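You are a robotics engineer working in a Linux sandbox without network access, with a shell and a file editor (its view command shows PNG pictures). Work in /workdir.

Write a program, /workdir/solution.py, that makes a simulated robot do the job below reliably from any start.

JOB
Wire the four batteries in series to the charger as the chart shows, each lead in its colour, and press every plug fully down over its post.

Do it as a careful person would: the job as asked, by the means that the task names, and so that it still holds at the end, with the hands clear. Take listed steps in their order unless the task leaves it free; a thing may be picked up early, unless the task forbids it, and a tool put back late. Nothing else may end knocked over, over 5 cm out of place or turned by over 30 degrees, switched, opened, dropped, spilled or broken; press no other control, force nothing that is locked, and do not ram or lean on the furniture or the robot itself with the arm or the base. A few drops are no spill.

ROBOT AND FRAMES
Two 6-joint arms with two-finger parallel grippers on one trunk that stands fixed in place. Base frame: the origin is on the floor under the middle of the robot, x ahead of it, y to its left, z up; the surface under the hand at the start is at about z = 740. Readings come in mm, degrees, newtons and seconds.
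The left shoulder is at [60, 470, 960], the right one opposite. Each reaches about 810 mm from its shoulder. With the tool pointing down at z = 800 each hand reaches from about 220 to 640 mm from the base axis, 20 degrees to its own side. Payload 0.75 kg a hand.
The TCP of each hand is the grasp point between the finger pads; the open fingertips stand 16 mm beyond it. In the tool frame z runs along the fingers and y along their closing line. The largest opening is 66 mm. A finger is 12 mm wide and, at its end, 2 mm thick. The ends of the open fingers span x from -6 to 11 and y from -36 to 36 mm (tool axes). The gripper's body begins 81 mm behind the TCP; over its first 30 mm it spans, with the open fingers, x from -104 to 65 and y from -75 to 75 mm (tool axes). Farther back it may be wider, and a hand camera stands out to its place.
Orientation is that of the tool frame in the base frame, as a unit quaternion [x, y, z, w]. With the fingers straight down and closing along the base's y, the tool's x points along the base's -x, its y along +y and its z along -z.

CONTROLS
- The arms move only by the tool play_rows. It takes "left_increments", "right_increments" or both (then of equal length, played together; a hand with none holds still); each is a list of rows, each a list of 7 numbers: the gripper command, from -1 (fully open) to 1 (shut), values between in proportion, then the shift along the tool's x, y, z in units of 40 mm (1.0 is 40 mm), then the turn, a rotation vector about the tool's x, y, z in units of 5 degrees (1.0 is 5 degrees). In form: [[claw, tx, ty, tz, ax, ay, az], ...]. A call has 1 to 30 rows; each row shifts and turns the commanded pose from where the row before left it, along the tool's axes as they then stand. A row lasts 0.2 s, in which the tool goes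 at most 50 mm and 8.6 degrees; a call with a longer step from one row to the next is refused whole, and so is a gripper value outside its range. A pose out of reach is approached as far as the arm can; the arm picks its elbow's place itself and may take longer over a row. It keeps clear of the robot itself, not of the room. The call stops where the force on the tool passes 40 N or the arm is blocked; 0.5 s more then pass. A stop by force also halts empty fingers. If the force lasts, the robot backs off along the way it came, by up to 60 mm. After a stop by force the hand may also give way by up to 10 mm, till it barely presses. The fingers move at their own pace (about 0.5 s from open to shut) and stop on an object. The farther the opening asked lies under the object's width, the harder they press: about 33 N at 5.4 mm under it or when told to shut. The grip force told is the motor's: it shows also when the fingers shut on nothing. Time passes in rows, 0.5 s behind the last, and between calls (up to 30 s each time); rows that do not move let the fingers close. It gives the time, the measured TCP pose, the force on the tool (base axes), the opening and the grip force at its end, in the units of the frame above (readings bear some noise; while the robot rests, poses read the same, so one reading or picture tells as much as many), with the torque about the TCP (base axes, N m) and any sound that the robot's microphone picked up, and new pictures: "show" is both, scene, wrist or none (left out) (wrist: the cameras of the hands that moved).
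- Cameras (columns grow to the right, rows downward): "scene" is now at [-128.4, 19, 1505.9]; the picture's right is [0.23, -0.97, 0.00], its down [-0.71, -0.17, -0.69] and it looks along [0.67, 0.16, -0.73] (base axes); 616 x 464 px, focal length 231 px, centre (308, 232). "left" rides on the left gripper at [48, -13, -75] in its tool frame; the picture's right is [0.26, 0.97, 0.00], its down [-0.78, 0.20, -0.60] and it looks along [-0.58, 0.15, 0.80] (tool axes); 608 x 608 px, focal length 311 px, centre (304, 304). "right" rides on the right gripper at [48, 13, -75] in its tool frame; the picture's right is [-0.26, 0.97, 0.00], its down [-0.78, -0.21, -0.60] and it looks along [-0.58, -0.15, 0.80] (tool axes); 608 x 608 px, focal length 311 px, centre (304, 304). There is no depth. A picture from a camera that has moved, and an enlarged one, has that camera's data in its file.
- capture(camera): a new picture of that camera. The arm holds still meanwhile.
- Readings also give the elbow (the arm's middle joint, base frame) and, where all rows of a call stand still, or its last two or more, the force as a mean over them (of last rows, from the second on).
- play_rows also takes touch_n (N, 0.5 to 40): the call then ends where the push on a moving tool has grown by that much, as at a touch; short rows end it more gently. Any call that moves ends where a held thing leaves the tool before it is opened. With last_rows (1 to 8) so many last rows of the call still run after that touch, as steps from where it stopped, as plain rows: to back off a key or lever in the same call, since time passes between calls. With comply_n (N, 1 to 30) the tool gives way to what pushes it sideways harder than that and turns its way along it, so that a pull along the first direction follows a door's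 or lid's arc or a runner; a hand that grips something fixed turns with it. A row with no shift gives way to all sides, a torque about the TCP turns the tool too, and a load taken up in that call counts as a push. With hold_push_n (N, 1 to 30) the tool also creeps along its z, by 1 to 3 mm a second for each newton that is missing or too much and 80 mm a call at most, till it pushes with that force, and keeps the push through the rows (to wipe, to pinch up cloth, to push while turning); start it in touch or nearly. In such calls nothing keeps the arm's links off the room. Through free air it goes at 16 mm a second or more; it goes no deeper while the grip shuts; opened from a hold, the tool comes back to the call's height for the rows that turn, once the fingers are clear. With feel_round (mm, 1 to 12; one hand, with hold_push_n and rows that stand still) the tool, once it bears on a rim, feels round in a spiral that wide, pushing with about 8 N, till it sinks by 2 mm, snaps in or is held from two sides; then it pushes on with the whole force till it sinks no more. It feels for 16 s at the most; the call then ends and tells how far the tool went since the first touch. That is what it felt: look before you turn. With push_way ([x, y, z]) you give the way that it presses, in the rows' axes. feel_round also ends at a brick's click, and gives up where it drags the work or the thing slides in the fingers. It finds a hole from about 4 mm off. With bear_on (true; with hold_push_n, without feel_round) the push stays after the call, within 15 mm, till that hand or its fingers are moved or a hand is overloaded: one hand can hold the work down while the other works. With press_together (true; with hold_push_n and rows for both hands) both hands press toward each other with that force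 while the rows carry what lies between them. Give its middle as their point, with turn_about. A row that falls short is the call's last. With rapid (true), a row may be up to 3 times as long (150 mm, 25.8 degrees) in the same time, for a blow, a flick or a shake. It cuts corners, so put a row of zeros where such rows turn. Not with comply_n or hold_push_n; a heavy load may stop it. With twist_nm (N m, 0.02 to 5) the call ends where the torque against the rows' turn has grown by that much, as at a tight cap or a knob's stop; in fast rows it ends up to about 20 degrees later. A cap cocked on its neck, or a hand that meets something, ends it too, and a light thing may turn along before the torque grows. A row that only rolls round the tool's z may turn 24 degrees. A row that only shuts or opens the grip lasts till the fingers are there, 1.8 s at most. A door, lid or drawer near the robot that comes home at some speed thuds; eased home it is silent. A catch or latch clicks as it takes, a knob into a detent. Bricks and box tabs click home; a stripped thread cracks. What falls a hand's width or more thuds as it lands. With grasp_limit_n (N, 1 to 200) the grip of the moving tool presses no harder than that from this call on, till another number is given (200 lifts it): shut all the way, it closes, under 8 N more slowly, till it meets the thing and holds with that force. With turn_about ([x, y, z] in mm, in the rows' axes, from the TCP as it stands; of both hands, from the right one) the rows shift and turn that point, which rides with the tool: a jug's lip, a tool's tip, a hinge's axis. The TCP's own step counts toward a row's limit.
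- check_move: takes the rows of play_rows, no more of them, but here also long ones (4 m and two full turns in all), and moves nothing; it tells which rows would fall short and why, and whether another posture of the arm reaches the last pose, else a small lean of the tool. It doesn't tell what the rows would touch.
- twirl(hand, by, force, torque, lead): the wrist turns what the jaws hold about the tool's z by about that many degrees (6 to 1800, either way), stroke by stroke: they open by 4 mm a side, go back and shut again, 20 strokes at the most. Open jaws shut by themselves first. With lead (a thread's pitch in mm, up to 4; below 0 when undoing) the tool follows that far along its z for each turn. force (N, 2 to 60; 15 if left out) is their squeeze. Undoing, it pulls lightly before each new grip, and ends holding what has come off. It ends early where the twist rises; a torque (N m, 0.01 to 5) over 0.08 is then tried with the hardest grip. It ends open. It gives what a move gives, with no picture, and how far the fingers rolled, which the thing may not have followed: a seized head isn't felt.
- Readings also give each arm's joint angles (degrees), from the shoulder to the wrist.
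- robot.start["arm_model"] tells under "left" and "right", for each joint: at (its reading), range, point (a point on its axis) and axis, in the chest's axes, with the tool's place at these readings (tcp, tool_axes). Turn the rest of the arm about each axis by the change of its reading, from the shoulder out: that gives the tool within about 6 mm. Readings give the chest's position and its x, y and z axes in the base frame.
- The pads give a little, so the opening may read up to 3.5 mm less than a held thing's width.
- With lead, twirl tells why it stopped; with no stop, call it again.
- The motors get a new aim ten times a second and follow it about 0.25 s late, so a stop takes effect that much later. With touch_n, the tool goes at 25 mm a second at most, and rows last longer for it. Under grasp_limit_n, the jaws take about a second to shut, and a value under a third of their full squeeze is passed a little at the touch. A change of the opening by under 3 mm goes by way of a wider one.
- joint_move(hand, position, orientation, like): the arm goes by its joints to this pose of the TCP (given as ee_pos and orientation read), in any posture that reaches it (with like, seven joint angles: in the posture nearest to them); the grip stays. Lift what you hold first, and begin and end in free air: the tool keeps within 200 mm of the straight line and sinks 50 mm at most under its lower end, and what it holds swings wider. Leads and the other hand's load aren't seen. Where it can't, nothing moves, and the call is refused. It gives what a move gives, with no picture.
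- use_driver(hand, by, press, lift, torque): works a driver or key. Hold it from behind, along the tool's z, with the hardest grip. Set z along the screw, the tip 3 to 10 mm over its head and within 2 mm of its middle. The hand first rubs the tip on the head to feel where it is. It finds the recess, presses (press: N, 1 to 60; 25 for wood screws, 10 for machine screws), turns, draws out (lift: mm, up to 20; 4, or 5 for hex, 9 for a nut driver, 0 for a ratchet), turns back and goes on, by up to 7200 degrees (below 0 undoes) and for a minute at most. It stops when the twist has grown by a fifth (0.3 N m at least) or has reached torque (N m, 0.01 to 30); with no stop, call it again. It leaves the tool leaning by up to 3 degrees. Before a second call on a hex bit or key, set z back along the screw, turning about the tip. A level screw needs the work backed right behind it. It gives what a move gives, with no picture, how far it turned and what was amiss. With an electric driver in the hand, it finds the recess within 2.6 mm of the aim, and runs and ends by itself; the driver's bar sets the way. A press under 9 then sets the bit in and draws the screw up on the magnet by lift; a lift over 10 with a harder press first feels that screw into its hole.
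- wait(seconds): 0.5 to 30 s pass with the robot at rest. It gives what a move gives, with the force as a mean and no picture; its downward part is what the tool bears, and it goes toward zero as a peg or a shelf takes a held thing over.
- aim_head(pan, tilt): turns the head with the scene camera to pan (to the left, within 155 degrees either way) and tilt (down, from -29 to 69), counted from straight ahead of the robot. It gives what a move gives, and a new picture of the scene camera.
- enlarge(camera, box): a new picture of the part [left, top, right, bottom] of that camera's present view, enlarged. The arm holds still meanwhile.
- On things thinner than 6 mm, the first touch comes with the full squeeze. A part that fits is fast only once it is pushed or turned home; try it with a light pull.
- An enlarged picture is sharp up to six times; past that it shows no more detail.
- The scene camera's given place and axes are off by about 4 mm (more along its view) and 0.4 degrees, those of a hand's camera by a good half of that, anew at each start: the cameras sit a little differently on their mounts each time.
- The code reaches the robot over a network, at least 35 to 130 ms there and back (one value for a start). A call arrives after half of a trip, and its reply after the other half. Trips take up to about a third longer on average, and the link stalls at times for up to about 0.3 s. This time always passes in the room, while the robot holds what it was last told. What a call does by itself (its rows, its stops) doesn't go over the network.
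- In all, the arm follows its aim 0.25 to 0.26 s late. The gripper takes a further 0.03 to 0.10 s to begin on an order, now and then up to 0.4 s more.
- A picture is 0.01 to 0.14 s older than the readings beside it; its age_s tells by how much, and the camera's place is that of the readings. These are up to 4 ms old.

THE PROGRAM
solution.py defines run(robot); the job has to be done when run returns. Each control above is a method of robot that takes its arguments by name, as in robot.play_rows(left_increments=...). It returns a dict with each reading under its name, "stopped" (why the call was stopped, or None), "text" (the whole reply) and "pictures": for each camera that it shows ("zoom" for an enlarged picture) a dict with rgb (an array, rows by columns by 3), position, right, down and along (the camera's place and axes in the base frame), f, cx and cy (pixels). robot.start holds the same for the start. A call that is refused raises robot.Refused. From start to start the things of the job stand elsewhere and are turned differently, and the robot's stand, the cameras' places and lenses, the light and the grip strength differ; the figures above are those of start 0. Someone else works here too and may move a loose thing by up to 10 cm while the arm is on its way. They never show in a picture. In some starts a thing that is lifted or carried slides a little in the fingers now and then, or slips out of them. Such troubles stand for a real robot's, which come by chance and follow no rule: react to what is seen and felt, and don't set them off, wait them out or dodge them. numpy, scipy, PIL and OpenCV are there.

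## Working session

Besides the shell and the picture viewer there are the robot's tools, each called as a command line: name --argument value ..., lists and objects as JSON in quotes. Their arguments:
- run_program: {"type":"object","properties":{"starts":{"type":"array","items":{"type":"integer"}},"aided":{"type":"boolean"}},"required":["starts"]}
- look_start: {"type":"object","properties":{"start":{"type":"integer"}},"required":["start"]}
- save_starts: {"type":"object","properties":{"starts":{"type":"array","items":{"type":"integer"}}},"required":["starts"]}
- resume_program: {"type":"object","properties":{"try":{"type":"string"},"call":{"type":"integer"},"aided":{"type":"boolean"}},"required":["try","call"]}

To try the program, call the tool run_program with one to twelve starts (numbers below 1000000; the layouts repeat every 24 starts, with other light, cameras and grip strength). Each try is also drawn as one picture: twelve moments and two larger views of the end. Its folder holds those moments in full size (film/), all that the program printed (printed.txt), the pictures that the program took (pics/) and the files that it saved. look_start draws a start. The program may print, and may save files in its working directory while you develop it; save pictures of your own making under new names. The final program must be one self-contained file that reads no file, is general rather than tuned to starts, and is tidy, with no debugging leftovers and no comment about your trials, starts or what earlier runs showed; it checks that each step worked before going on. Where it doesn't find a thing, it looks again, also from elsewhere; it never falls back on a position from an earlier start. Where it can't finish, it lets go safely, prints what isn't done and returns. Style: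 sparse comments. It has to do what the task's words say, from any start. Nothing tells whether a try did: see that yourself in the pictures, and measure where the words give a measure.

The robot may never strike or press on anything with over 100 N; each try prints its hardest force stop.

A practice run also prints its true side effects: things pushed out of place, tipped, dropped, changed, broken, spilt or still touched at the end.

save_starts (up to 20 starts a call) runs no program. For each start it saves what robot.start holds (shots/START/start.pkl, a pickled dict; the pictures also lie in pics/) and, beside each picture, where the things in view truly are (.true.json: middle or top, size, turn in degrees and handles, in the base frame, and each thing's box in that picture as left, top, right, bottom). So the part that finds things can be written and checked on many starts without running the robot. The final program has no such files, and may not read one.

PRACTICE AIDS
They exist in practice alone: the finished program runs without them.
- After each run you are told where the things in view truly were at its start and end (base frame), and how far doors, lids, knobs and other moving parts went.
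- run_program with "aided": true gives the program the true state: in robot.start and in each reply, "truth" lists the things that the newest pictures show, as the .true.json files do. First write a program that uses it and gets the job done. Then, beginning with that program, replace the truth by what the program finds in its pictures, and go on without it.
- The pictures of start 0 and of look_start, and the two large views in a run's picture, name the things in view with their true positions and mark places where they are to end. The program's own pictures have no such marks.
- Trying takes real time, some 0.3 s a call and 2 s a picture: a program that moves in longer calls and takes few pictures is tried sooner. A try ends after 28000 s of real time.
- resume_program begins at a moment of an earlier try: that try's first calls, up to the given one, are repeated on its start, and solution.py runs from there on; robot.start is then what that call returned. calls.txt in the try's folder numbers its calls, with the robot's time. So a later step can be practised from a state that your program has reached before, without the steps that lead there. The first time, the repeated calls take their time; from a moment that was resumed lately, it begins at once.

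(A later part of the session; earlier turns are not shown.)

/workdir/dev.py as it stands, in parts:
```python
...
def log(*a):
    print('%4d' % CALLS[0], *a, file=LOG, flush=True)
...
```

```bash
cd /workdir && cat vis.py; cat ed.py sm.sh lg.sh sv.py lib2.py t28.py t22.py t31.py mk.sh
```

```text
from contextlib import suppress
from itertools import combinations, product

import cv2
import numpy as np
from scipy.spatial.transform import Rotation as Rot

# ---------------------------------------------------------------- geometry (mm, degrees, 4x4 poses)

UP = np.array([0.0, 0.0, 1.0])


def norm(v):
    return np.sqrt(np.einsum('...i,...i', v, v))


def unit(v):
    v = np.asarray(v, float)
    return v / (norm(v)[..., None] + 1e-12)


def ramp(x, lo, hi):
    return np.clip((x - lo) / (hi - lo), 0, 1)


def wrap(a):
    return (a + 180) % 360 - 180


def heading(v):
    return np.degrees(np.arctan2(v[..., 1], v[..., 0]))


def toward(azimuth):
    return turned(azimuth)[:3, 0]


def angle(a, b):
    return np.degrees(np.arccos(np.clip(unit(a) @ unit(b), -1, 1)))


def frame(R=np.eye(3), p=(0, 0, 0)):
    T = np.eye(4)
    T[:3, :3], T[:3, 3] = R, p
    return T


def turned(azimuth, p=(0, 0, 0), back=0.0):
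    return frame(Rot.from_euler('ZY', [azimuth, -back], degrees=True).as_matrix(), p)


def ori(azimuth=0.0, tilt=0.0):
    """The tool pointing down, its tip swung by tilt toward azimuth."""
    return Rot.from_euler('ZY', [azimuth, 180 - tilt], degrees=True).as_matrix()


def swing(a, b):
    return Rot.from_rotvec(unit(np.cross(a, b)) * angle(a, b), degrees=True).as_matrix()


def inv(T):
    return frame(T[:3, :3].T, -T[:3, :3].T @ T[:3, 3])


def apply(T, P):
    return np.asarray(P, float) @ T[:3, :3].T + T[:3, 3]


def shifted(T, d):
    return frame(T[:3, :3], T[:3, 3] + d)


def between(A, B, t):
    turn = Rot.from_matrix(A[:3, :3].T @ B[:3, :3]).as_rotvec()
    return frame(A[:3, :3] @ Rot.from_rotvec(turn * t).as_matrix(), A[:3, 3] + (B[:3, 3] - A[:3, 3]) * t)


def gap(A, B):
    return norm(A[:3, 3] - B[:3, 3]), np.degrees(Rot.from_matrix(A[:3, :3].T @ B[:3, :3]).magnitude())


def lathe(profile, n=36):
    around = np.arange(n) * 2 * np.pi / n
    return np.array([[r * np.cos(a), r * np.sin(a), z] for r, z in profile for a in around])


def box(x0, x1, y0, y1, z0, z1):
    return np.array([[x, y, z] for x in (x0, x1) for y in (y0, y1) for z in (z0, z1)], float)


def bevelled(a, b, z0, z1, c):
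    return np.vstack([box(c - a, a - c, c - b, b - c, z0, z1), box(-a, a, c - b, b - c, z0 + c, z1 - c),
                      box(c - a, a - c, -b, b, z0 + c, z1 - c)])


def lattice(x0, x1, y0, y1, z0, z1, step=26):
    axes = [np.linspace(a, b, int(np.ceil((b - a) / step)) + 1) for a, b in ((x0, x1), (y0, y1), (z0, z1))]
    return np.stack(np.meshgrid(*axes), -1).reshape(-1, 3)


# ---------------------------------------------------------------- fitting shapes to pictures

class View:
    """A white-balanced picture with its camera."""

    def __init__(self, pic):
        R = Rot.from_matrix(np.column_stack([pic['right'], pic['down'], pic['along']])).as_matrix()
        self.T = frame(R, pic['position'])
        self.f = float(pic['f'])
        self.c = np.array([pic['cx'], pic['cy']], float) - 0.5
        rgb = np.asarray(pic['rgb'])[:, :, :3].astype(np.float32)
        self.h, self.w = rgb.shape[:2]
        px = rgb[::4, ::4].reshape(-1, 3)
        hi, lo = px.max(1), px.min(1)
        pale = px[(hi - lo < 0.38 * hi) & (hi > 0.55 * np.percentile(hi, 90))]
        grey = np.median(pale, 0) if len(pale) > 50 else np.full(3, 150.0)
        self.rgb = rgb / grey.astype(np.float32)
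        self.hidden = np.zeros((self.h, self.w), np.uint8)
        r, g, b = cv2.split(cv2.GaussianBlur(self.rgb, (0, 0), 0.7))
        hi = np.maximum(np.maximum(r, g), b)
        level = hi + 0.08
        sat = (hi - np.minimum(np.minimum(r, g), b)) / level
        self.map = {
            'green': ramp((g - np.maximum(r, b)) / level, 0.10, 0.30),
            'red': ramp((r - np.maximum(g, b)) / level, 0.32, 0.50),
            'yellow': ramp((np.minimum(r, g) - b) / level, 0.22, 0.42) * ramp((r - g) / level, -0.15, -0.05),
            'black': ramp(hi, 0.50, 0.32) * ramp(sat, 0.38, 0.22),
            'grey': ramp(hi, 0.36, 0.52) * ramp(sat, 0.42, 0.22)}

    @property
    def eye(self):
        return self.T[:3, 3]

    def project(self, P):
        Q = (P - self.eye) @ self.T[:3, :3]
        return Q[..., :2] / np.maximum(Q[..., 2:], 1.0) * self.f + self.c

    def scale(self, p):
        return self.f / max((p - self.eye) @ self.T[:3, 2], 1.0)

    def ray(self, uv):
        d = (np.asarray(uv, float) - self.c) / self.f
        return unit(np.concatenate([d, np.ones_like(d[..., :1])], -1) @ self.T[:3, :3].T)

    def on_plane(self, uv, z):
        d = self.ray(uv)
        return self.eye + d * (z - self.eye[2]) / d[..., 2:]

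    def mask(self, *bodies, grow=0):
        mask = np.zeros_like(self.hidden)
        for P in bodies:
            P = P[(P - self.eye) @ self.T[:3, 2] > 4]
            if len(P) > 2:
                hull = cv2.convexHull(np.clip(self.project(P) * 4, -2e4, 2e4).astype(np.int32))
                cv2.fillConvexPoly(mask, hull, 1, shift=2)
                if grow:
                    cv2.polylines(mask, [hull], True, 1, 2 * grow, shift=2)
        return mask


def sample(img, uv):
    uv = uv.astype(np.float32)
    return cv2.remap(img, uv[..., 0], uv[..., 1], cv2.INTER_LINEAR, borderMode=cv2.BORDER_REPLICATE)


def outline(view, P, spacing=3.0):
    """Points on the silhouette of the convex body P, and their outward normals in the picture."""
    if ((P - view.eye) @ view.T[:3, 2]).min() < 15:
        return np.zeros((0, 3)), np.zeros((0, 2))
    uv = view.project(P)
    this = cv2.convexHull(uv.astype(np.float32), returnPoints=False)[:, 0]
    following = np.roll(this, -1)
    edge = uv[following] - uv[this]
    length = norm(edge) + 1e-9
    ends = np.cumsum(length)
    n = int(np.clip(ends[-1] / spacing, 8, 300))
    s = (np.arange(n) + 0.5) * ends[-1] / n
    k = np.searchsorted(ends, s)
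    t = (1 - (ends[k] - s) / length[k])[:, None]
    points = P[this[k]] * (1 - t) + P[following[k]] * t
    normals = unit(edge[k][:, ::-1] * [1, -1])
    return points, normals * np.sign(np.sum(normals * (view.project(points) - uv[this].mean(0)), 1))[:, None]


def find_edges(view, uv, normals, inside, outside, reach):
    """Offset along each normal to the nearest step out of the inside colour, and its strength."""
    steps = np.arange(-reach - 4, reach + 5)
    grid = uv[:, None] + steps[None, :, None] * normals[:, None]

    def fall(colour):
        m = sample(view.map[colour], grid)
        return (m[:, 1:-7] + m[:, 2:-6] + m[:, 3:-5] - m[:, 5:-3] - m[:, 6:-2] - m[:, 7:-1]) / 3

    score = np.minimum(fall(inside), -fall(outside)) if outside else fall(inside)
    blocked = sample(view.hidden, grid)
    score *= (blocked[:, 1:-7] == 0) & (blocked[:, 7:-1] == 0)
    offsets = steps[4:-4]
    best = np.argmax(score * (1 - 0.4 * (offsets / (reach + 1)) ** 2), 1)
    at = uv + offsets[best][:, None] * normals
    fine = np.arange(-3, 3.01, 0.5)
    profile = sample(view.rgb, at[:, None] + fine[None, :, None] * normals[:, None])
    slope = np.einsum('nkc,nc->nk', np.diff(profile, axis=1), profile[:, -1] - profile[:, 0])
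    slope = np.maximum(slope, 0) ** 2 + 1e-12
    shift = slope @ (fine[:-1] + 0.25) / slope.sum(1)
    return offsets[best] + shift, ramp(score[np.arange(len(uv)), best], 0.3, 0.6)


def match(view, parts, T, pivot, reach, joined):
    """Edge offsets along the model's outline, their weights, and how they change with its pose."""
    found = [np.zeros((0, 8))]
    bodies = [apply(T, part[0]) for part in parts]
    for body, (_, inside, outside) in zip(bodies, parts):
        points, normals = outline(view, body)
        uv = view.project(points)
        keep = (uv > 4).all(1) & (uv < [view.w - 5, view.h - 5]).all(1)
        if keep.any():
            keep &= sample(view.hidden, uv[None])[0] == 0
        for other in bodies if joined else ():
            if other is not body:
                hull = cv2.convexHull(view.project(other).astype(np.float32))
                keep &= np.array([cv2.pointPolygonTest(hull, tuple(p), True) < -1.5 for p in uv], bool)
        if keep.any():
            points, normals = points[keep], normals[keep]
            offset, weight = find_edges(view, uv[keep], normals, inside, outside, reach)
            q = (points - view.eye) @ view.T[:3, :3]
            push = np.column_stack([normals, -np.sum(normals * q[:, :2], 1) / q[:, 2]]) * view.f / q[:, 2:]
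            push = push @ view.T[:3, :3].T
            found.append(np.column_stack([push, np.cross(points - pivot, push), offset, weight]))
    found = np.vstack(found)
    return found[:, :6], found[:, 6], found[:, 7]


def fit(views, parts, poses, slack, reaches, pivot=(0, 0, 0), starts=None, joined=False):
    """Move a model till its outline lies on the edges in the pictures.

    It has one orientation, but a place of its own in each view. slack is how far (mm, degrees) it may
    be from the given poses. Returns the new poses and, for each view, the points matched and looked for.
    """
    n = len(views)
    now = list(starts or poses)
    prior = np.diag(np.append(np.full(3 * n, slack[0]), np.radians(np.ones(3) * slack[1])) ** -2.0)
    for reach in reaches:
        centres = [apply(T, pivot) for T in now]
        terms = [match(view, parts, T, c, reach, joined) for view, T, c in zip(views, now, centres)]
        J = np.vstack([np.hstack([np.kron(np.eye(n)[i], t[0][:, :3]), t[0][:, 3:]]) for i, t in enumerate(terms)])
        offset, weight = (np.concatenate([t[k] for t in terms]) for k in (1, 2))
        drift = np.concatenate([c - apply(T, pivot) for c, T in zip(centres, poses)]
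                               + [Rot.from_matrix(now[0][:3, :3] @ poses[0][:3, :3].T).as_rotvec()])
        step = np.zeros(3 * n + 3)
        for width in reach / np.arange(1, 5):
            trust = weight / (1 + ((offset - J @ step) / max(width, 0.6)) ** 2) ** 2
            step = np.linalg.solve(J.T @ (J * trust[:, None]) + prior, J.T @ (trust * offset) - prior @ drift)
        R = Rot.from_rotvec(step[-3:]).as_matrix()
        now = [frame(R, c + d - R @ c) @ T for T, c, d in zip(now, centres, step.reshape(-1, 3))]
    hits = np.split(weight * np.exp(-(offset - J @ step) ** 2), np.cumsum([len(t[1]) for t in terms])[:-1])
    return now, np.array([[h.sum(), len(h)] for h in hits])


def align(view, parts, T, span):
    """Turn T about the camera to where, within span pixels, its edges match best."""
    size, pad = 2 * span + 1, 2 * span + 8
    soft = {name: np.pad(cv2.GaussianBlur(view.map[name], (0, 0), 1.5) * (view.hidden == 0), pad)
            for name in {name for part in parts for name in part[1:] if name}}

    def window(name, p):
        x, y = np.round(p).astype(int) + pad - span
        return soft[name][y:y + size, x:x + size]

    score, spots = np.zeros((size, size), np.float32), []
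    for P, inside, outside in parts:
        points, normals = outline(view, apply(T, P), 5)
        for p, n in zip(view.project(points), 3 * normals):
            if -span < p[0] < view.w + span and -span < p[1] < view.h + span:
                score += window(inside, p - n) * (window(outside, p + n) if outside else 1 - window(inside, p + n))
                spots.append(p)
    if not spots:
        return T
    k = np.arange(-span, span + 1) / span
    score *= 1 - 0.15 * (k[:, None] ** 2 + k[None] ** 2)
    y, x = np.unravel_index(score.argmax(), score.shape)
    middle = np.median(spots, 0)
    R = swing(view.ray(middle), view.ray(middle + [x - span, y - span]))
    return frame(R, view.eye - R @ view.eye) @ T

def sub(f, a, b, n=1):
    s = open(f).read()
    assert s.count(a) >= 1, (f, a)
    assert n != 1 or s.count(a) == 1, (f, a, s.count(a))
    open(f, 'w').write(s.replace(a, b))
def cut(f, a, b, new):
    s = open(f).read()
    i = s.index(a); j = s.index(b, i) if b else len(s)
    open(f, 'w').write(s[:i] + new + s[j:])
# sm.sh glob : one line per event
for d in runs/$1; do echo "== $d"; grep -E 'PLAN|IMPASS|search|RETRY|FREE|second|TRAILS|margin|press' $d/log.txt | sed 's/  */ /g;s/\[ /[/g;s/ \]/]/g;s/\.\([] ]\)/\1/g' | cut -c1-${2:-170}; done
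# lg.sh [run glob] : compact log of the last (or given) run
d=$(ls -d runs/${1:-*} | tail -1); grep -v 'CAL\|   rack' $d/log.txt | sed 's/  */ /g;s/\[ /[/g;s/ \]/]/g'
# sv.py run [indices]: montage of the survey pictures
import sys,glob,cv2,numpy as np
from mont import mont
d=sorted(glob.glob('runs/'+sys.argv[1]+'*'))[-1]
z=sorted(glob.glob(d+'/pics/*_zoom.png'))
ims=[np.hstack([cv2.imread(f) for f in z[i:i+3]]) for i in range(0,len(z)-2,3)]
calls=[l.split()[0] for l in open(d+'/log.txt') if ' survey' in l] if glob.glob(d+'/log.txt') else range(len(ims))
idx=[int(x) for x in sys.argv[2].split(',')] if len(sys.argv)>2 else range(len(ims))
w=ims[0].shape[1]
print(len(ims),ims[0].shape,list(enumerate(calls)))
cols=int(sys.argv[3]) if len(sys.argv)>3 else 2
mont([ims[i][:,int(w*.2):int(w*.8)] for i in idx],cols,'viz/a.png',1500/cols/(w*.6),['%d:%s'%(i,calls[i]) for i in idx])
import glob,sys,os
os.chdir('/workdir')
exec(''.join(open(f).read() for f in 'vis.py dev.py model.py see.py kin.py arm.py plan.py job.py'.split()))
from mont import mont
def ck(pat):
    s=restore(sorted(glob.glob('runs/'+pat))[-1],None); s[0].planner.__dict__.setdefault('failed',[]); return s
def crop(view,T,size=220,R=38):
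    x,y=view.project(T[:3,3]); r=R*view.scale(T[:3,3]); k=size/(2*r)
    M=np.array([[k,0,size/2-k*x],[0,k,size/2-k*y]])
    im=cv2.warpAffine(np.clip(view.rgb[:,:,::-1]**0.75*175,0,255).astype(np.uint8),M,(size,size),flags=cv2.INTER_CUBIC)
    f=lambda P:(view.project(apply(T,P))@M[:,:2].T+M[:,2]).astype(np.int32)
    cv2.polylines(im,[f(lathe([(11,15)]))],True,(255,0,0),1)
    cv2.polylines(im,[f(lathe([(11,-15)]))],True,(0,160,0),1)
    cv2.polylines(im,[f([[11,0,-3],[21,0,-3]])],False,(255,0,255),2)
    return im
# re-run the survey + choose on saved pictures of a run, in order
exec(open('lib2.py').read())
prev=None
for pat in sys.argv[1:]:
    job=ck(pat)[0]
    for p in job.plugs: p.__dict__.setdefault('link',0); p.lead=None
    job.planner.tables={}
    t=time.time(); p=job.choose()
    print(pat,'%.0fs'%(time.time()-t),p.arm.side,p.plug.colour,p.plug.at.round(),p.plug.post,'->',p.post or p.goal[:3,3].round(),'boot %.0f'%yaw(p.goal),'' if p.landing is None else 'lay %.0f'%heading(p.landing-p.goal[:3,3]),'cost %.1f'%p.cost, 'az %.0f tilt %.0f' % (heading(-p.grip[:3, 0]), np.degrees(np.arcsin(-p.grip[2, 0]))))
# dry run: t22.py layouts [seed] ; draws viz/dry_<layout>.png
exec(open('lib2.py').read())
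import json
rng=np.random.default_rng(int(sys.argv[2]) if len(sys.argv)>2 else 1)
def draw(job,P,text):
    im=np.full((260,520,3),235,np.uint8); f=lambda p:(int(260-p[1]*0.48),int(260-(p[0]-230)*0.48))
    for b in BLOCKS[:5]: cv2.fillConvexPoly(im,cv2.convexHull(np.array([f(q) for q in apply(job.rack,box(*b))])),(150,200,150))
    cv2.line(im,f((EDGE,500)),f((EDGE,-500)),(0,0,0))
    for p in P:
        c={'red':(0,0,220),'yellow':(0,180,220),'black':(0,0,0)}[p.colour]
        cv2.circle(im,f(p.at),6,c,-1 if p.pose[2,2]>.5 else 2); cv2.line(im,f(p.at),f(p.at+p.pose[:3,2]*30),(255,0,0),1)
        if p.mate: cv2.line(im,f(p.at),f(p.mate.at),c,2)
    cv2.putText(im,text,(4,16),0,0.5,(255,0,255),1); return im
def crosses(a,b):
    o=lambda p,q,r:np.sign((q-p)[0]*(r-p)[1]-(q-p)[1]*(r-p)[0])
    return o(a.at,a.mate.at,b.at)!=o(a.at,a.mate.at,b.mate.at) and o(b.at,b.mate.at,a.at)!=o(b.at,b.mate.at,a.mate.at)
for s in [int(x) for x in sys.argv[1].split(',')]:
    t0=time.time()
    job=ck('035_start62/ck_0006_plan*')[0]; job.above=lambda p:[]
    th=json.load(open(f'shots/{s}/pics/000_scene.true.json'))['things']
    P=[Plug(t['name'].split()[0],turned(t['yaw'],np.array(t['centre'])-4.5*toward(t['yaw'])+[job.rack[0,3]-551,0,0])) for t in th if 'plug' in t['name']]
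    for a in P:
        a.mate=min((b for b in P if b is not a and b.colour==a.colour),key=lambda b:norm(b.at-apply(a.pose,(220,0,0))),default=None)
        if a.mate: a.cable=np.linspace(a.at,a.mate.at,30)
    out=[]; ims=[]
    for k in range(18):
        job.plugs=P; job.planner.plugs=[]; job.planner.update(list(P))
        if k==0: job.planner.tables={}
        if not job.next_link(): break
        try: p=job.choose()
        except Retry as e: out.append(str(e)); break
        imp=len(job.planner.failed)
        out.append('%s%s %.0f%s'%(p.arm.side[0],(p.post or ('ASIDE' if p.landing is not None else 'STAND')).replace('charger','C').replace(' ',''),p.cost,'!' if imp else ''))
        A=p.plug
        if A.post: out[-1]+='RELAY'; del job.home[A.post]; A.post=None
        ims.append(draw(job,P,'%d next %s %s'%(s,out[-1],A.at[:2].round())))
        A.pose=p.goal.copy() if p.post else turned(yaw(p.goal),(*p.goal[:2,3],755))
        if p.post: A.post=p.post; A.firm=True; job.home[p.post]=A; job.planner.forgive()
        else: job.planner.stood+=1
        if p.landing is not None and A.mate:
            a=heading(p.landing-A.at)
            if p.post:
                job.planner.laid[p.post].append(a)
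                keep=LYING; LYING=[(rng.choice([20,25,30,35,52,55,70,78])+rng.uniform(-3,3),rng.choice([-8,0,10,15,20,40,60,68]))]
                A.mate.pose=shifted(landings(A.pose,wrap(yaw(p.goal)-a))[0],toward(a)*rng.uniform(-9,9)); LYING=keep
            else: A.mate.pose=turned(a+180,A.at+220*toward(a))
        if A.mate: A.cable=A.mate.cable=np.linspace(A.at,A.mate.at,30)
    mont(ims,3,'viz/dry_%d.png'%s,1)
    print(s,'%.0fs'%(time.time()-t0),' | '.join(out),flush=True)
import glob,cv2,numpy as np,re
from mont import mont
best={}
for d in sorted(glob.glob('runs/*')):
    s=int(d.split('start')[1]); z=sorted(glob.glob(d+'/pics/*_zoom.png'))
    if len(z)>=3 and int(z[0].split('/')[-1][:3])<12 and not d.startswith('runs/037'): best[s%24]=(d,z[:3])
print({k:v[0][5:] for k,v in sorted(best.items())})
ims=[];lab=[]
for k,(d,z) in sorted(best.items()):
    im=np.hstack([cv2.imread(f) for f in z])
    if im.shape[:2]!=(464,1848): print(k,im.shape); continue
    ims.append(im[215:445,400:1480]); lab.append(k)
mont(ims[:12],2,'viz/a.png',0.9,lab[:12]); mont(ims[12:],2,'viz/b.png',0.9,lab[12:])
cat vis.py dev.py model.py see.py kin.py arm.py plan.py job.py > solution.py
```

```bash
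cd /workdir && ls runs | tail -20; du -sh runs; rm -f runs/0[0-2]*/ck_* runs/03[0-4]*/ck_*; du -sh runs; sh lg.sh 038_start100 | awk '$1>=255 && $1<=312' | cut -c1-170; ls runs/038_start100/pics | tail -60 | tr '\n' ' '
```

```text
034_start53
035_start62
035_start65
036_start56
036_start58
036_start86
036_start89
037_start89
038_start100
038_start101
038_start102
038_start103
038_start105
038_start107
038_start108
038_start109
038_start111
038_start113
038_start117
038_start118
20G	runs
16G	runs
 256 inspect 0.69 p[400.1 20.7 747.4] tilt 90 boot 74/-14 off [-2.3 2.1 -3.6]
 256 route room 52 n 38
 257 near 28 70/97 p[402.3 18.6 751.] tilt 88 boot 74/-10 miss [6.2 1.2 -27.8]
 258 near 0 93/121 p[402.3 18.6 751.] tilt 87 boot 75/-7 miss [1. 1. -1.]
 259 width 20.1
 260 held [6.5 -0.3 19.2] [-43.7 0.7 -37.1] 71/92
 261 RETRY the left arm stopped: stopped in row 14 (left hand): the held thing left the tool; the commanded pose is now the measured one
 269 proud 4 - -1.1 [-0.2 -0.1 -0.9] [21.8 41.] core 0.98
 269 proud charger - -1.4 [-0.5 0.1 -1.] [18.3 35.] core 1.00
 269 proud 3 - -1.3 [-0.7 0. -0.8] [28.9 41.] core 1.00
 269 proud 4 + -1.4 [-0.5 0.1 -1.] [21.4 37.] core 1.00
 269 proud 2 - -1.5 [-0.6 -0.1 -0.9] [33.8 40.] core 1.00
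 269 proud 3 + -1.0 [-0.6 0. -0.6] [23.9 34.] core 1.00
 269 proud 1 - -1.5 [-0.6 -0. -0.9] [32.8 34.] core 1.00
 269 survey r[346 371]0.79/2~0.9 r[324 154]0.72/2~0.9 y[329 128]0.52/90~1.0
 269 FREE 1 - D 182 az -179 p[329.4 128. 751.] tilt 90 boot 5/15 top rel -85 share 0.52 link 0.96
 269 second inf stand inf
 269 route room 58 n 38
 269 PLAN left yellow p[511.5 129.9 850.] tilt 0 boot -164/0 -> 1 - boot -180 lay -135 cost 8.6 grip az 180 tilt 30 [-47. 50. 64. 35. 54. -79.]
 271 near 28 1 - p[511.5 129.9 850.] tilt 0 boot -164/0 miss [-4.3 2. -22.1]
 272 near 0 1 - p[511.5 129.9 850.] tilt 0 boot -164/0 miss [2. 0.4 1.9]
 273 width 20.7
 275 held [0.7 0.1 8.5] [-26.8 1. -50.6] 49/66
 277 held [2.7 2.1 5.1] [-28.2 10.3 -48.8] 20/72
 277 foot [-20.8 2.8 29.] lean [0.8 -0.8] F [9.4 -8.6 -2.6]
 278 held [4.5 -0.1 16.7] [14.2 -0.1 -55.5] 34/75
 278 foot [-2.3 -2.1 29.5] lean [0.5 0.1] F [-8.7 7.4 0.3]
 279 held [4.4 -0. 16.9] [13.8 -0. -55.6] 36/76
 279 foot [-0.1 -2. 26.1] lean [-0.1 0.4] F [-0.6 -1.4 6.3]
 280 held [4.7 -0.2 16.2] [14.4 -0.4 -55.5] 35/74
 280 foot [5.2 2.8 21.] lean [-0.7 0.1] F [1.4 -1.1 5.7]
 281 held [2.2 2.3 5.9] [-29.7 10.6 -47.8] 21/73
 281 foot [2.8 5.4 22.9] lean [0.3 -0.6] F [2.6 -0.5 -5.7]
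 282 held [4.8 -0.2 16.1] [14.3 -0.6 -55.5] 35/76
 282 foot [2.2 5.1 23.8] lean [0.2 -0.1] F [10.6 -7.7 -1.4]
 283 held [4.6 -0.1 16.4] [14.3 -0.4 -55.5] 37/75
 283 foot [4.5 4.3 21.4] lean [-0.6 -0.] F [1.4 2.5 8.]
 284 held [4.6 -0.1 16.4] [14.4 -0.4 -55.5] 36/75
 284 foot [0.5 5.3 25.5] lean [0.3 -0.4] F [1.3 -0.6 -5.9]
 285 held [4.7 -0.1 16.4] [14. -0.5 -55.6] 32/75
 285 foot [0.5 -3.5 26.1] lean [-0.2 0.2] F [-8. 6.4 2.4]
 286 held [2.3 2.1 5.9] [-29.4 9.7 -48.2] 21/71
 286 foot [2.2 -5.7 22.9] lean [-0.8 0.8] F [3.8 -4.8 8.3]
 287 held [4.1 0.1 17.5] [13.3 0. -55.7] 34/75
 287 foot [2.3 -1.5 29.1] lean [0.6 -0.1] F [-0.9 -0.8 -5.4]
 288 held [4.5 -0.2 16.4] [14.5 -0.3 -55.4] 33/74
 288 foot [2.5 1. 24.3] lean [0.3 -0.1] F [8.6 -10.3 -1.3]
 289 held [4.6 -0.1 16.4] [14.2 -0.5 -55.5] 35/76
 289 foot [5.4 3. 20.8] lean [-0.6 -0.1] F [0.9 -0.5 7.1]
 290 held [2.5 1.9 5.2] [-26.8 8.6 -49.9] 24/76
 290 foot [-0.5 6. 26.] lean [0.5 -0.6] F [8.5 -7.7 -3.5]
 291 held [4.4 -0.1 16.6] [14.5 -0.1 -55.4] 35/75
 291 foot [-1.7 2.7 26.] lean [-0.2 -0.1] F [6.4 -5.5 3.5]
 292 held [4.4 -0. 16.7] [14. -0.5 -55.6] 34/75
 292 foot [-0.5 0.4 25.8] lean [-0.8 0.1] F [-4.8 5. 15.5]
 293 TRAILS [9.3 1.4 11.1] [2.3 2.5 15.5]
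 293 held [4.5 -0. 16.6] [13.9 -0.5 -55.6] 34/75
 293 foot [7.7 0.9 18.] lean [-1.9 0.5] F [2.3 2.5 15.5]
 294 held [4.4 -0.1 16.5] [14.4 -0.3 -55.5] 34/75
 294 foot [-4. -4.4 28.1] lean [-0. -0.1] F [2.4 -1.6 -5.4]
 295 held [4.5 -0.1 16.4] [14.4 -0.4 -55.5] 35/75
 295 foot [-2.4 0.6 26.1] lean [0.2 0.2] F [3.8 -5.7 2.6]
 296 held [4.9 0. 16.2] [10.7 -1. -56.3] 28/75
 296 foot [-0.2 0.1 25.9] lean [-0.7 -0.1] F [-8.1 5.6 19.8]
 297 TRAILS [10.7 7. 2.8] [-2.4 5.8 13.9]
 297 held [4.8 0. 16.4] [9.7 -0.4 -56.5] 34/75
 297 foot [11.7 9.5 9.9] lean [-0.9 0.5] F [-2.4 5.8 13.9]
 298 sink 2 [11.3 9.5 9.9] [3.7 2.1 17.3]
 299 sink 4 [11.1 9.6 9.9] [2.8 3.8 18.5]
 300 sink 6 [11.1 9.7 9.8] [0.8 5.1 20.7]
 301 sink 8 [11.2 9.9 9.7] [7.3 -0.5 24.5]
 302 sink 10 [11.1 9.9 9.6] [9.2 -2.1 27.8]
 305 TRAILS [0.2 3.2 -14.7] [1.7 0.2 -5.9]
 307 posted 1 - [0. 0. 0.] lean [0. -0.] 22/94 core 0.31
 307 RETRY the yellow plug did not stay on 1 -
310_zoom.json 310_zoom.png 311_left.json 311_left.png 312_left.json 312_left.png 313_left.json 313_left.png 316_left.json 316_left.png 319_left.json 319_left.png 320_left.json 320_left.png 321_left.json 321_left.png 322_left.json 322_left.png 323_left.json 323_left.png 324_left.json 324_left.png 325_left.json 325_left.png 326_left.json 326_left.png 327_left.json 327_left.png 328_left.json 328_left.png 329_left.json 329_left.png 330_left.json 330_left.png 331_left.json 331_left.png 332_left.json 332_left.png 334_left.json 334_left.png 335_left.json 335_left.png 336_left.json 336_left.png 337_left.json 337_left.png 338_left.json 338_left.png 339_left.json 339_left.png 340_left.json 340_left.png 351_left.json 351_left.png 355_zoom.json 355_zoom.png 356_zoom.json 356_zoom.png 357_zoom.json 357_zoom.png 
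```

```bash
cd /workdir && sed -n 255,312p runs/038_start100/calls.txt | cut -c1-200; cat mont.py
```

```text
import sys,cv2,numpy as np
def mont(files,cols,out,scale=1.0,labels=None):
    ims=[cv2.imread(f) if isinstance(f,str) else f for f in files]
    ims=[cv2.resize(i,None,fx=scale,fy=scale,interpolation=cv2.INTER_AREA if scale<1 else cv2.INTER_CUBIC) for i in ims]
    h=max(i.shape[0] for i in ims);w=max(i.shape[1] for i in ims)
    rows=(len(ims)+cols-1)//cols
    M=np.zeros((rows*h,cols*w,3),np.uint8)
    for k,i in enumerate(ims):
        i=i.copy()
        if labels: cv2.putText(i,str(labels[k]),(4,16),0,0.55,(255,0,255),2)
        M[k//cols*h:k//cols*h+i.shape[0],k%cols*w:k%cols*w+i.shape[1]]=i
    cv2.imwrite(out,M)
if __name__=='__main__':
    import os
    mont(sys.argv[4:],int(sys.argv[2]),sys.argv[1],float(sys.argv[3]),[os.path.basename(f)[:-4] for f in sys.argv[4:]])
```

```bash
cd /workdir && python3 mont.py viz/a.png 3 0.8 runs/038_start100/pics/{313,316,319,320,321,322}_left.png
```

```text
(no output)
```

View /workdir/viz/a.png

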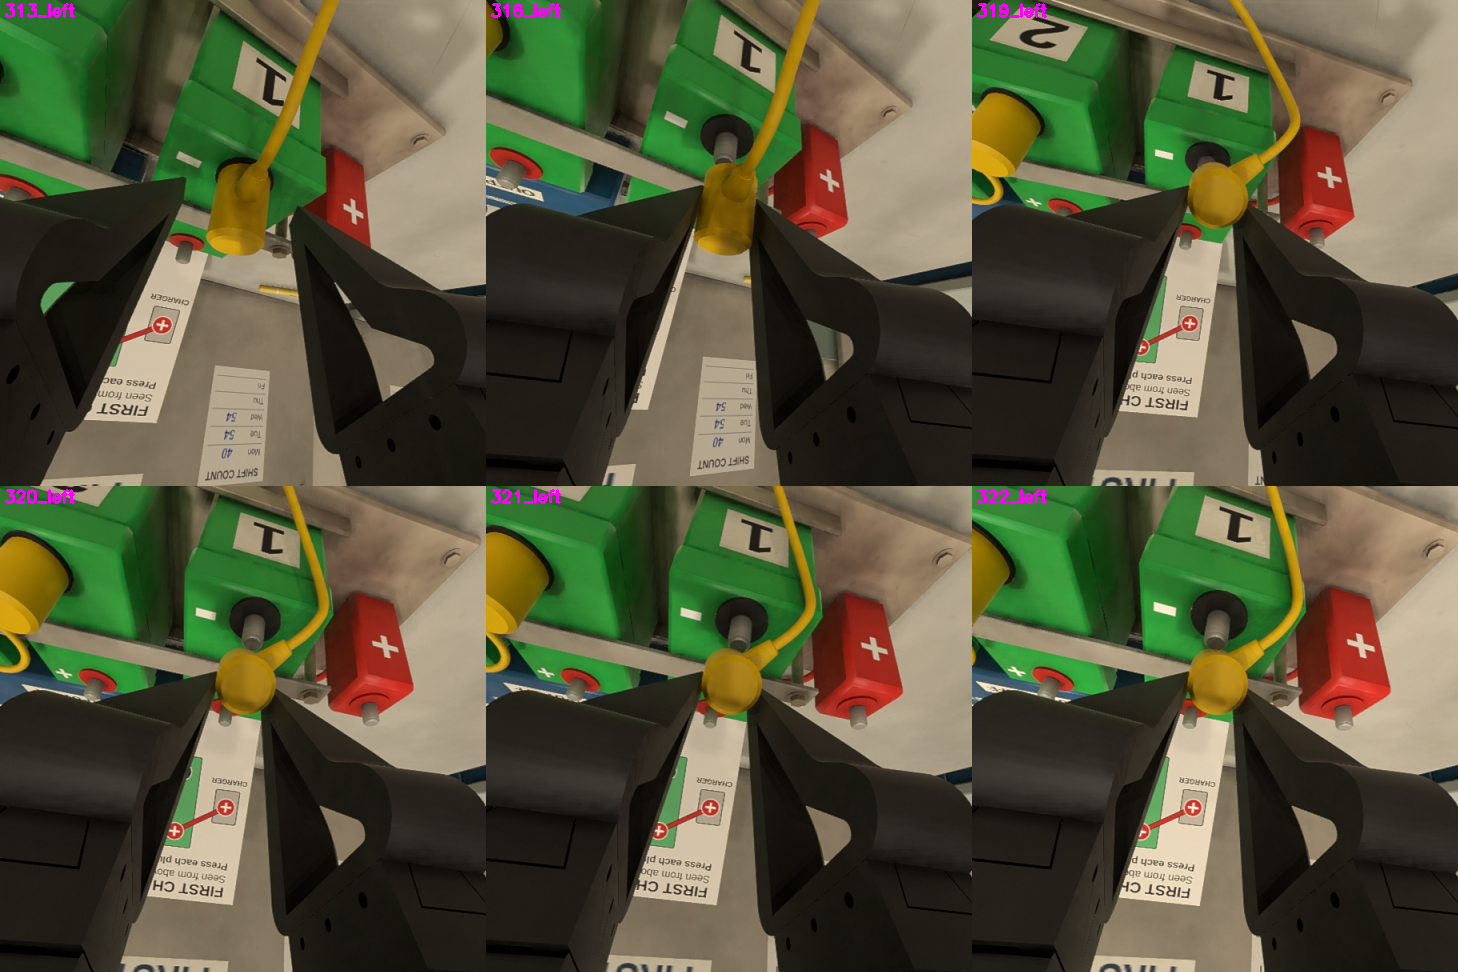

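```bash
cd /workdir && sh sm.sh 038_start100 200 | tail -25; echo; for d in runs/03[3-8]*; do [ -f $d/log.txt ] && python3 - $d <<'E'
import sys,re
d=sys.argv[1]
L=[l for l in open(d+'/log.txt') if ' held ' in l and 'RETRY' not in l]
r=[(int(l.split()[0]),*map(int,l.split()[-1].split('/'))) for l in L]
bad=[(c,h,n) for c,h,n in r if h<0.62*n]
print(d,len(r),len(bad),' '.join('%d:%d/%d'%b for b in bad)[:300])
E
done
```

```text
 40 PLAN right black p[437.1 -292.4 751] tilt 90 boot 19/-9 -> charger - boot 130 cost 3.8 grip az -80 tilt 50 [4 52 90 50 60 41]
 64 press [-0.7 0.5 0.3] F [-1 0.1 28.2]
 70 PLAN right yellow p[347.3 -259.5 755.4] tilt 2 boot 94/-1 -> 3 - boot -100 lay -145 cost 5.1 grip az 180 tilt 30 [47 47 94 -23 65 150]
 97 press [-0.8 -2.7 0.1] F [-9.1 -6.8 30.9]
 103 FREE 3 - D 153 az -136 p[402.5 -166.8 751] tilt 90 boot -24/16 top rel 22 share 0.62 link 0.97
 103 PLAN right yellow p[402.5 -166.8 751] tilt 90 boot -24/16 -> 4 + boot -160 cost 4.9 grip az -110 tilt 50 [28 44 112 108 28 42]
 127 TRAILS [-3.2 -4.1 -13.3] [9.8 2.8 -4]
 152 press [0.9 -1.3 1.3] F [2.6 2.4 26.4]
 159 PLAN left yellow p[419.6 150.6 755.6] tilt 3 boot -87/-1 -> 2 - boot -100 lay -145 cost 8.6 grip az -0 tilt 35 [-31 47 97 -63 29 115]
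 182 press [-1.5 -0.4 -0.7] F [4.8 -2.6 21.7]
 188 FREE 2 - D 167 az -133 p[397.7 -87 751] tilt 90 boot -9/39 top rel 34 share 0.68 link 0.97
 188 PLAN right yellow p[397.7 -87 751] tilt 90 boot -9/39 -> 3 + boot 150 cost 5.6 grip az -130 tilt 50 [35 49 97 85 30 59]
 212 press [-2.2 0.4 0.1] F [7.7 6.6 21.3]
 218 PLAN left yellow p[318 57 755.3] tilt 1 boot 68/0 -> 1 - boot -170 lay -125 cost 6.1 grip az 170 tilt 40 [-44 53 86 -53 47 121]
 248 press [0.4 0.6 0] F [4.2 -5.8 24]
 254 FREE 1 - D 156 az -134 p[402.3 18.6 751] tilt 90 boot 76/-6 top rel -59 share 0.68 link 0.96
 254 PLAN left yellow p[402.3 18.6 751] tilt 90 boot 76/-6 -> 2 + boot -150 cost 4.1 grip az 80 tilt 50 [-67 58 78 65 36 79]
 261 RETRY the left arm stopped: stopped in row 14 (left hand): the held thing left the tool; the commanded pose is now the measured one
 269 FREE 1 - D 182 az -179 p[329.4 128 751] tilt 90 boot 5/15 top rel -85 share 0.52 link 0.96
 269 second inf stand inf
 269 PLAN left yellow p[511.5 129.9 850] tilt 0 boot -164/0 -> 1 - boot -180 lay -135 cost 8.6 grip az 180 tilt 30 [-47 50 64 35 54 -79]
 293 TRAILS [9.3 1.4 11.1] [2.3 2.5 15.5]
 297 TRAILS [10.7 7 2.8] [-2.4 5.8 13.9]
 305 TRAILS [0.2 3.2 -14.7] [1.7 0.2 -5.9]
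 307 RETRY the yellow plug did not stay on 1 -

runs/033_start52 86 7 15:27/70 16:25/70 17:26/71 83:49/82 277:53/94 278:58/101 279:59/100
runs/034_start53 81 6 18:37/73 19:25/71 74:47/102 266:62/105 302:39/67 303:25/66
runs/035_start62 84 10 19:39/76 51:61/101 52:49/101 414:33/72 415:36/67 416:36/68 418:38/67 419:41/67 420:38/68 421:28/80
runs/035_start65 121 22 15:43/73 17:40/74 21:45/74 52:38/69 53:41/69 54:34/69 85:38/62 86:24/63 87:23/59 123:38/65 124:36/67 125:31/66 165:41/67 166:36/67 167:36/70 168:23/66 169:34/68 196:59/99 197:44/99 198:45/103 199:51/99 200:46/96
runs/036_start56 88 13 33:31/59 34:30/59 67:56/97 275:66/108 277:65/105 305:38/74 306:38/72 307:38/70 308:27/72 309:39/74 310:41/71 311:34/74 312:27/71
runs/036_start58 70 5 19:36/72 49:53/103 269:31/68 272:36/68 273:30/70
runs/036_start86 75 9 20:39/71 49:58/97 51:60/97 53:60/97 58:49/98 288:40/70 289:41/71 290:37/70 291:34/75
runs/036_start89 76 2 19:38/67 64:62/103
runs/037_start89 0 0 
runs/038_start100 91 26 18:43/73 19:47/77 20:39/77 48:64/104 51:55/107 277:20/72 278:34/75 279:36/76 280:35/74 281:21/73 282:35/76 283:37/75 284:36/75 285:32/75 286:21/71 287:34/75 288:33/74 289:35/76 290:24/76 291:35/75 292:34/75 293:34/75 294:34/75 295:35/75 296:28/75 297:34/75
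runs/038_start101 153 13 19:34/76 92:48/79 97:48/79 98:43/82 144:47/77 151:45/77 222:45/81 231:47/79 232:49/80 312:34/72 314:38/69 315:36/77 316:25/62
runs/038_start102 24 4 15:33/71 16:32/72 17:31/73 49:61/101
runs/038_start103 24 4 36:42/71 81:40/68 113:63/104 117:49/102
runs/038_start105 69 5 19:39/74 52:52/99 260:58/94 293:39/69 296:31/69
runs/038_start107 30 4 19:39/68 49:58/101 50:47/100 146:47/76
runs/038_start108 87 8 15:40/69 19:32/63 51:49/95 290:61/99 324:23/78 325:34/73 327:31/69 328:28/77
runs/038_start109 71 9 19:33/68 50:53/92 51:48/96 247:63/102 282:43/78 283:45/75 284:45/75 285:38/76 286:30/82
runs/038_start111 27 4 18:40/72 19:31/72 49:62/107 52:60/106
runs/038_start113 32 6 19:38/75 48:61/105 51:63/105 53:65/106 54:59/106 55:52/107
runs/038_start117 80 6 30:39/73 33:34/72 34:44/88 67:46/81 68:42/82 285:61/102
runs/038_start118 87 6 17:40/67 18:29/68 19:23/66 52:57/99 295:39/65 296:33/65
```

```bash
cd /workdir && python3 t31.py && ls runs/*/ck_0006_plan* runs/*/ck_000?_plan* | sort -u
```

```text
{2: '032_start50', 4: '038_start100', 5: '038_start101', 6: '038_start102', 7: '038_start103', 8: '036_start56', 9: '038_start105', 10: '036_start58', 11: '038_start107', 12: '038_start108', 13: '038_start109', 14: '036_start86', 15: '038_start111', 17: '038_start113', 21: '038_start117', 22: '038_start118'}
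runs/035_start62/ck_0006_plan.pkl
runs/035_start65/ck_0006_plan.pkl
runs/036_start56/ck_0006_plan.pkl
runs/036_start58/ck_0006_plan.pkl
runs/036_start86/ck_0006_plan.pkl
runs/036_start89/ck_0006_plan.pkl
runs/038_start100/ck_0006_plan.pkl
runs/038_start101/ck_0006_plan.pkl
runs/038_start102/ck_0006_plan.pkl
runs/038_start103/ck_0006_plan.pkl
runs/038_start105/ck_0006_plan.pkl
runs/038_start107/ck_0006_plan.pkl
runs/038_start108/ck_0006_plan.pkl
runs/038_start109/ck_0006_plan.pkl
runs/038_start111/ck_0006_plan.pkl
runs/038_start113/ck_0006_plan.pkl
runs/038_start117/ck_0006_plan.pkl
runs/038_start118/ck_0006_plan.pkl
```

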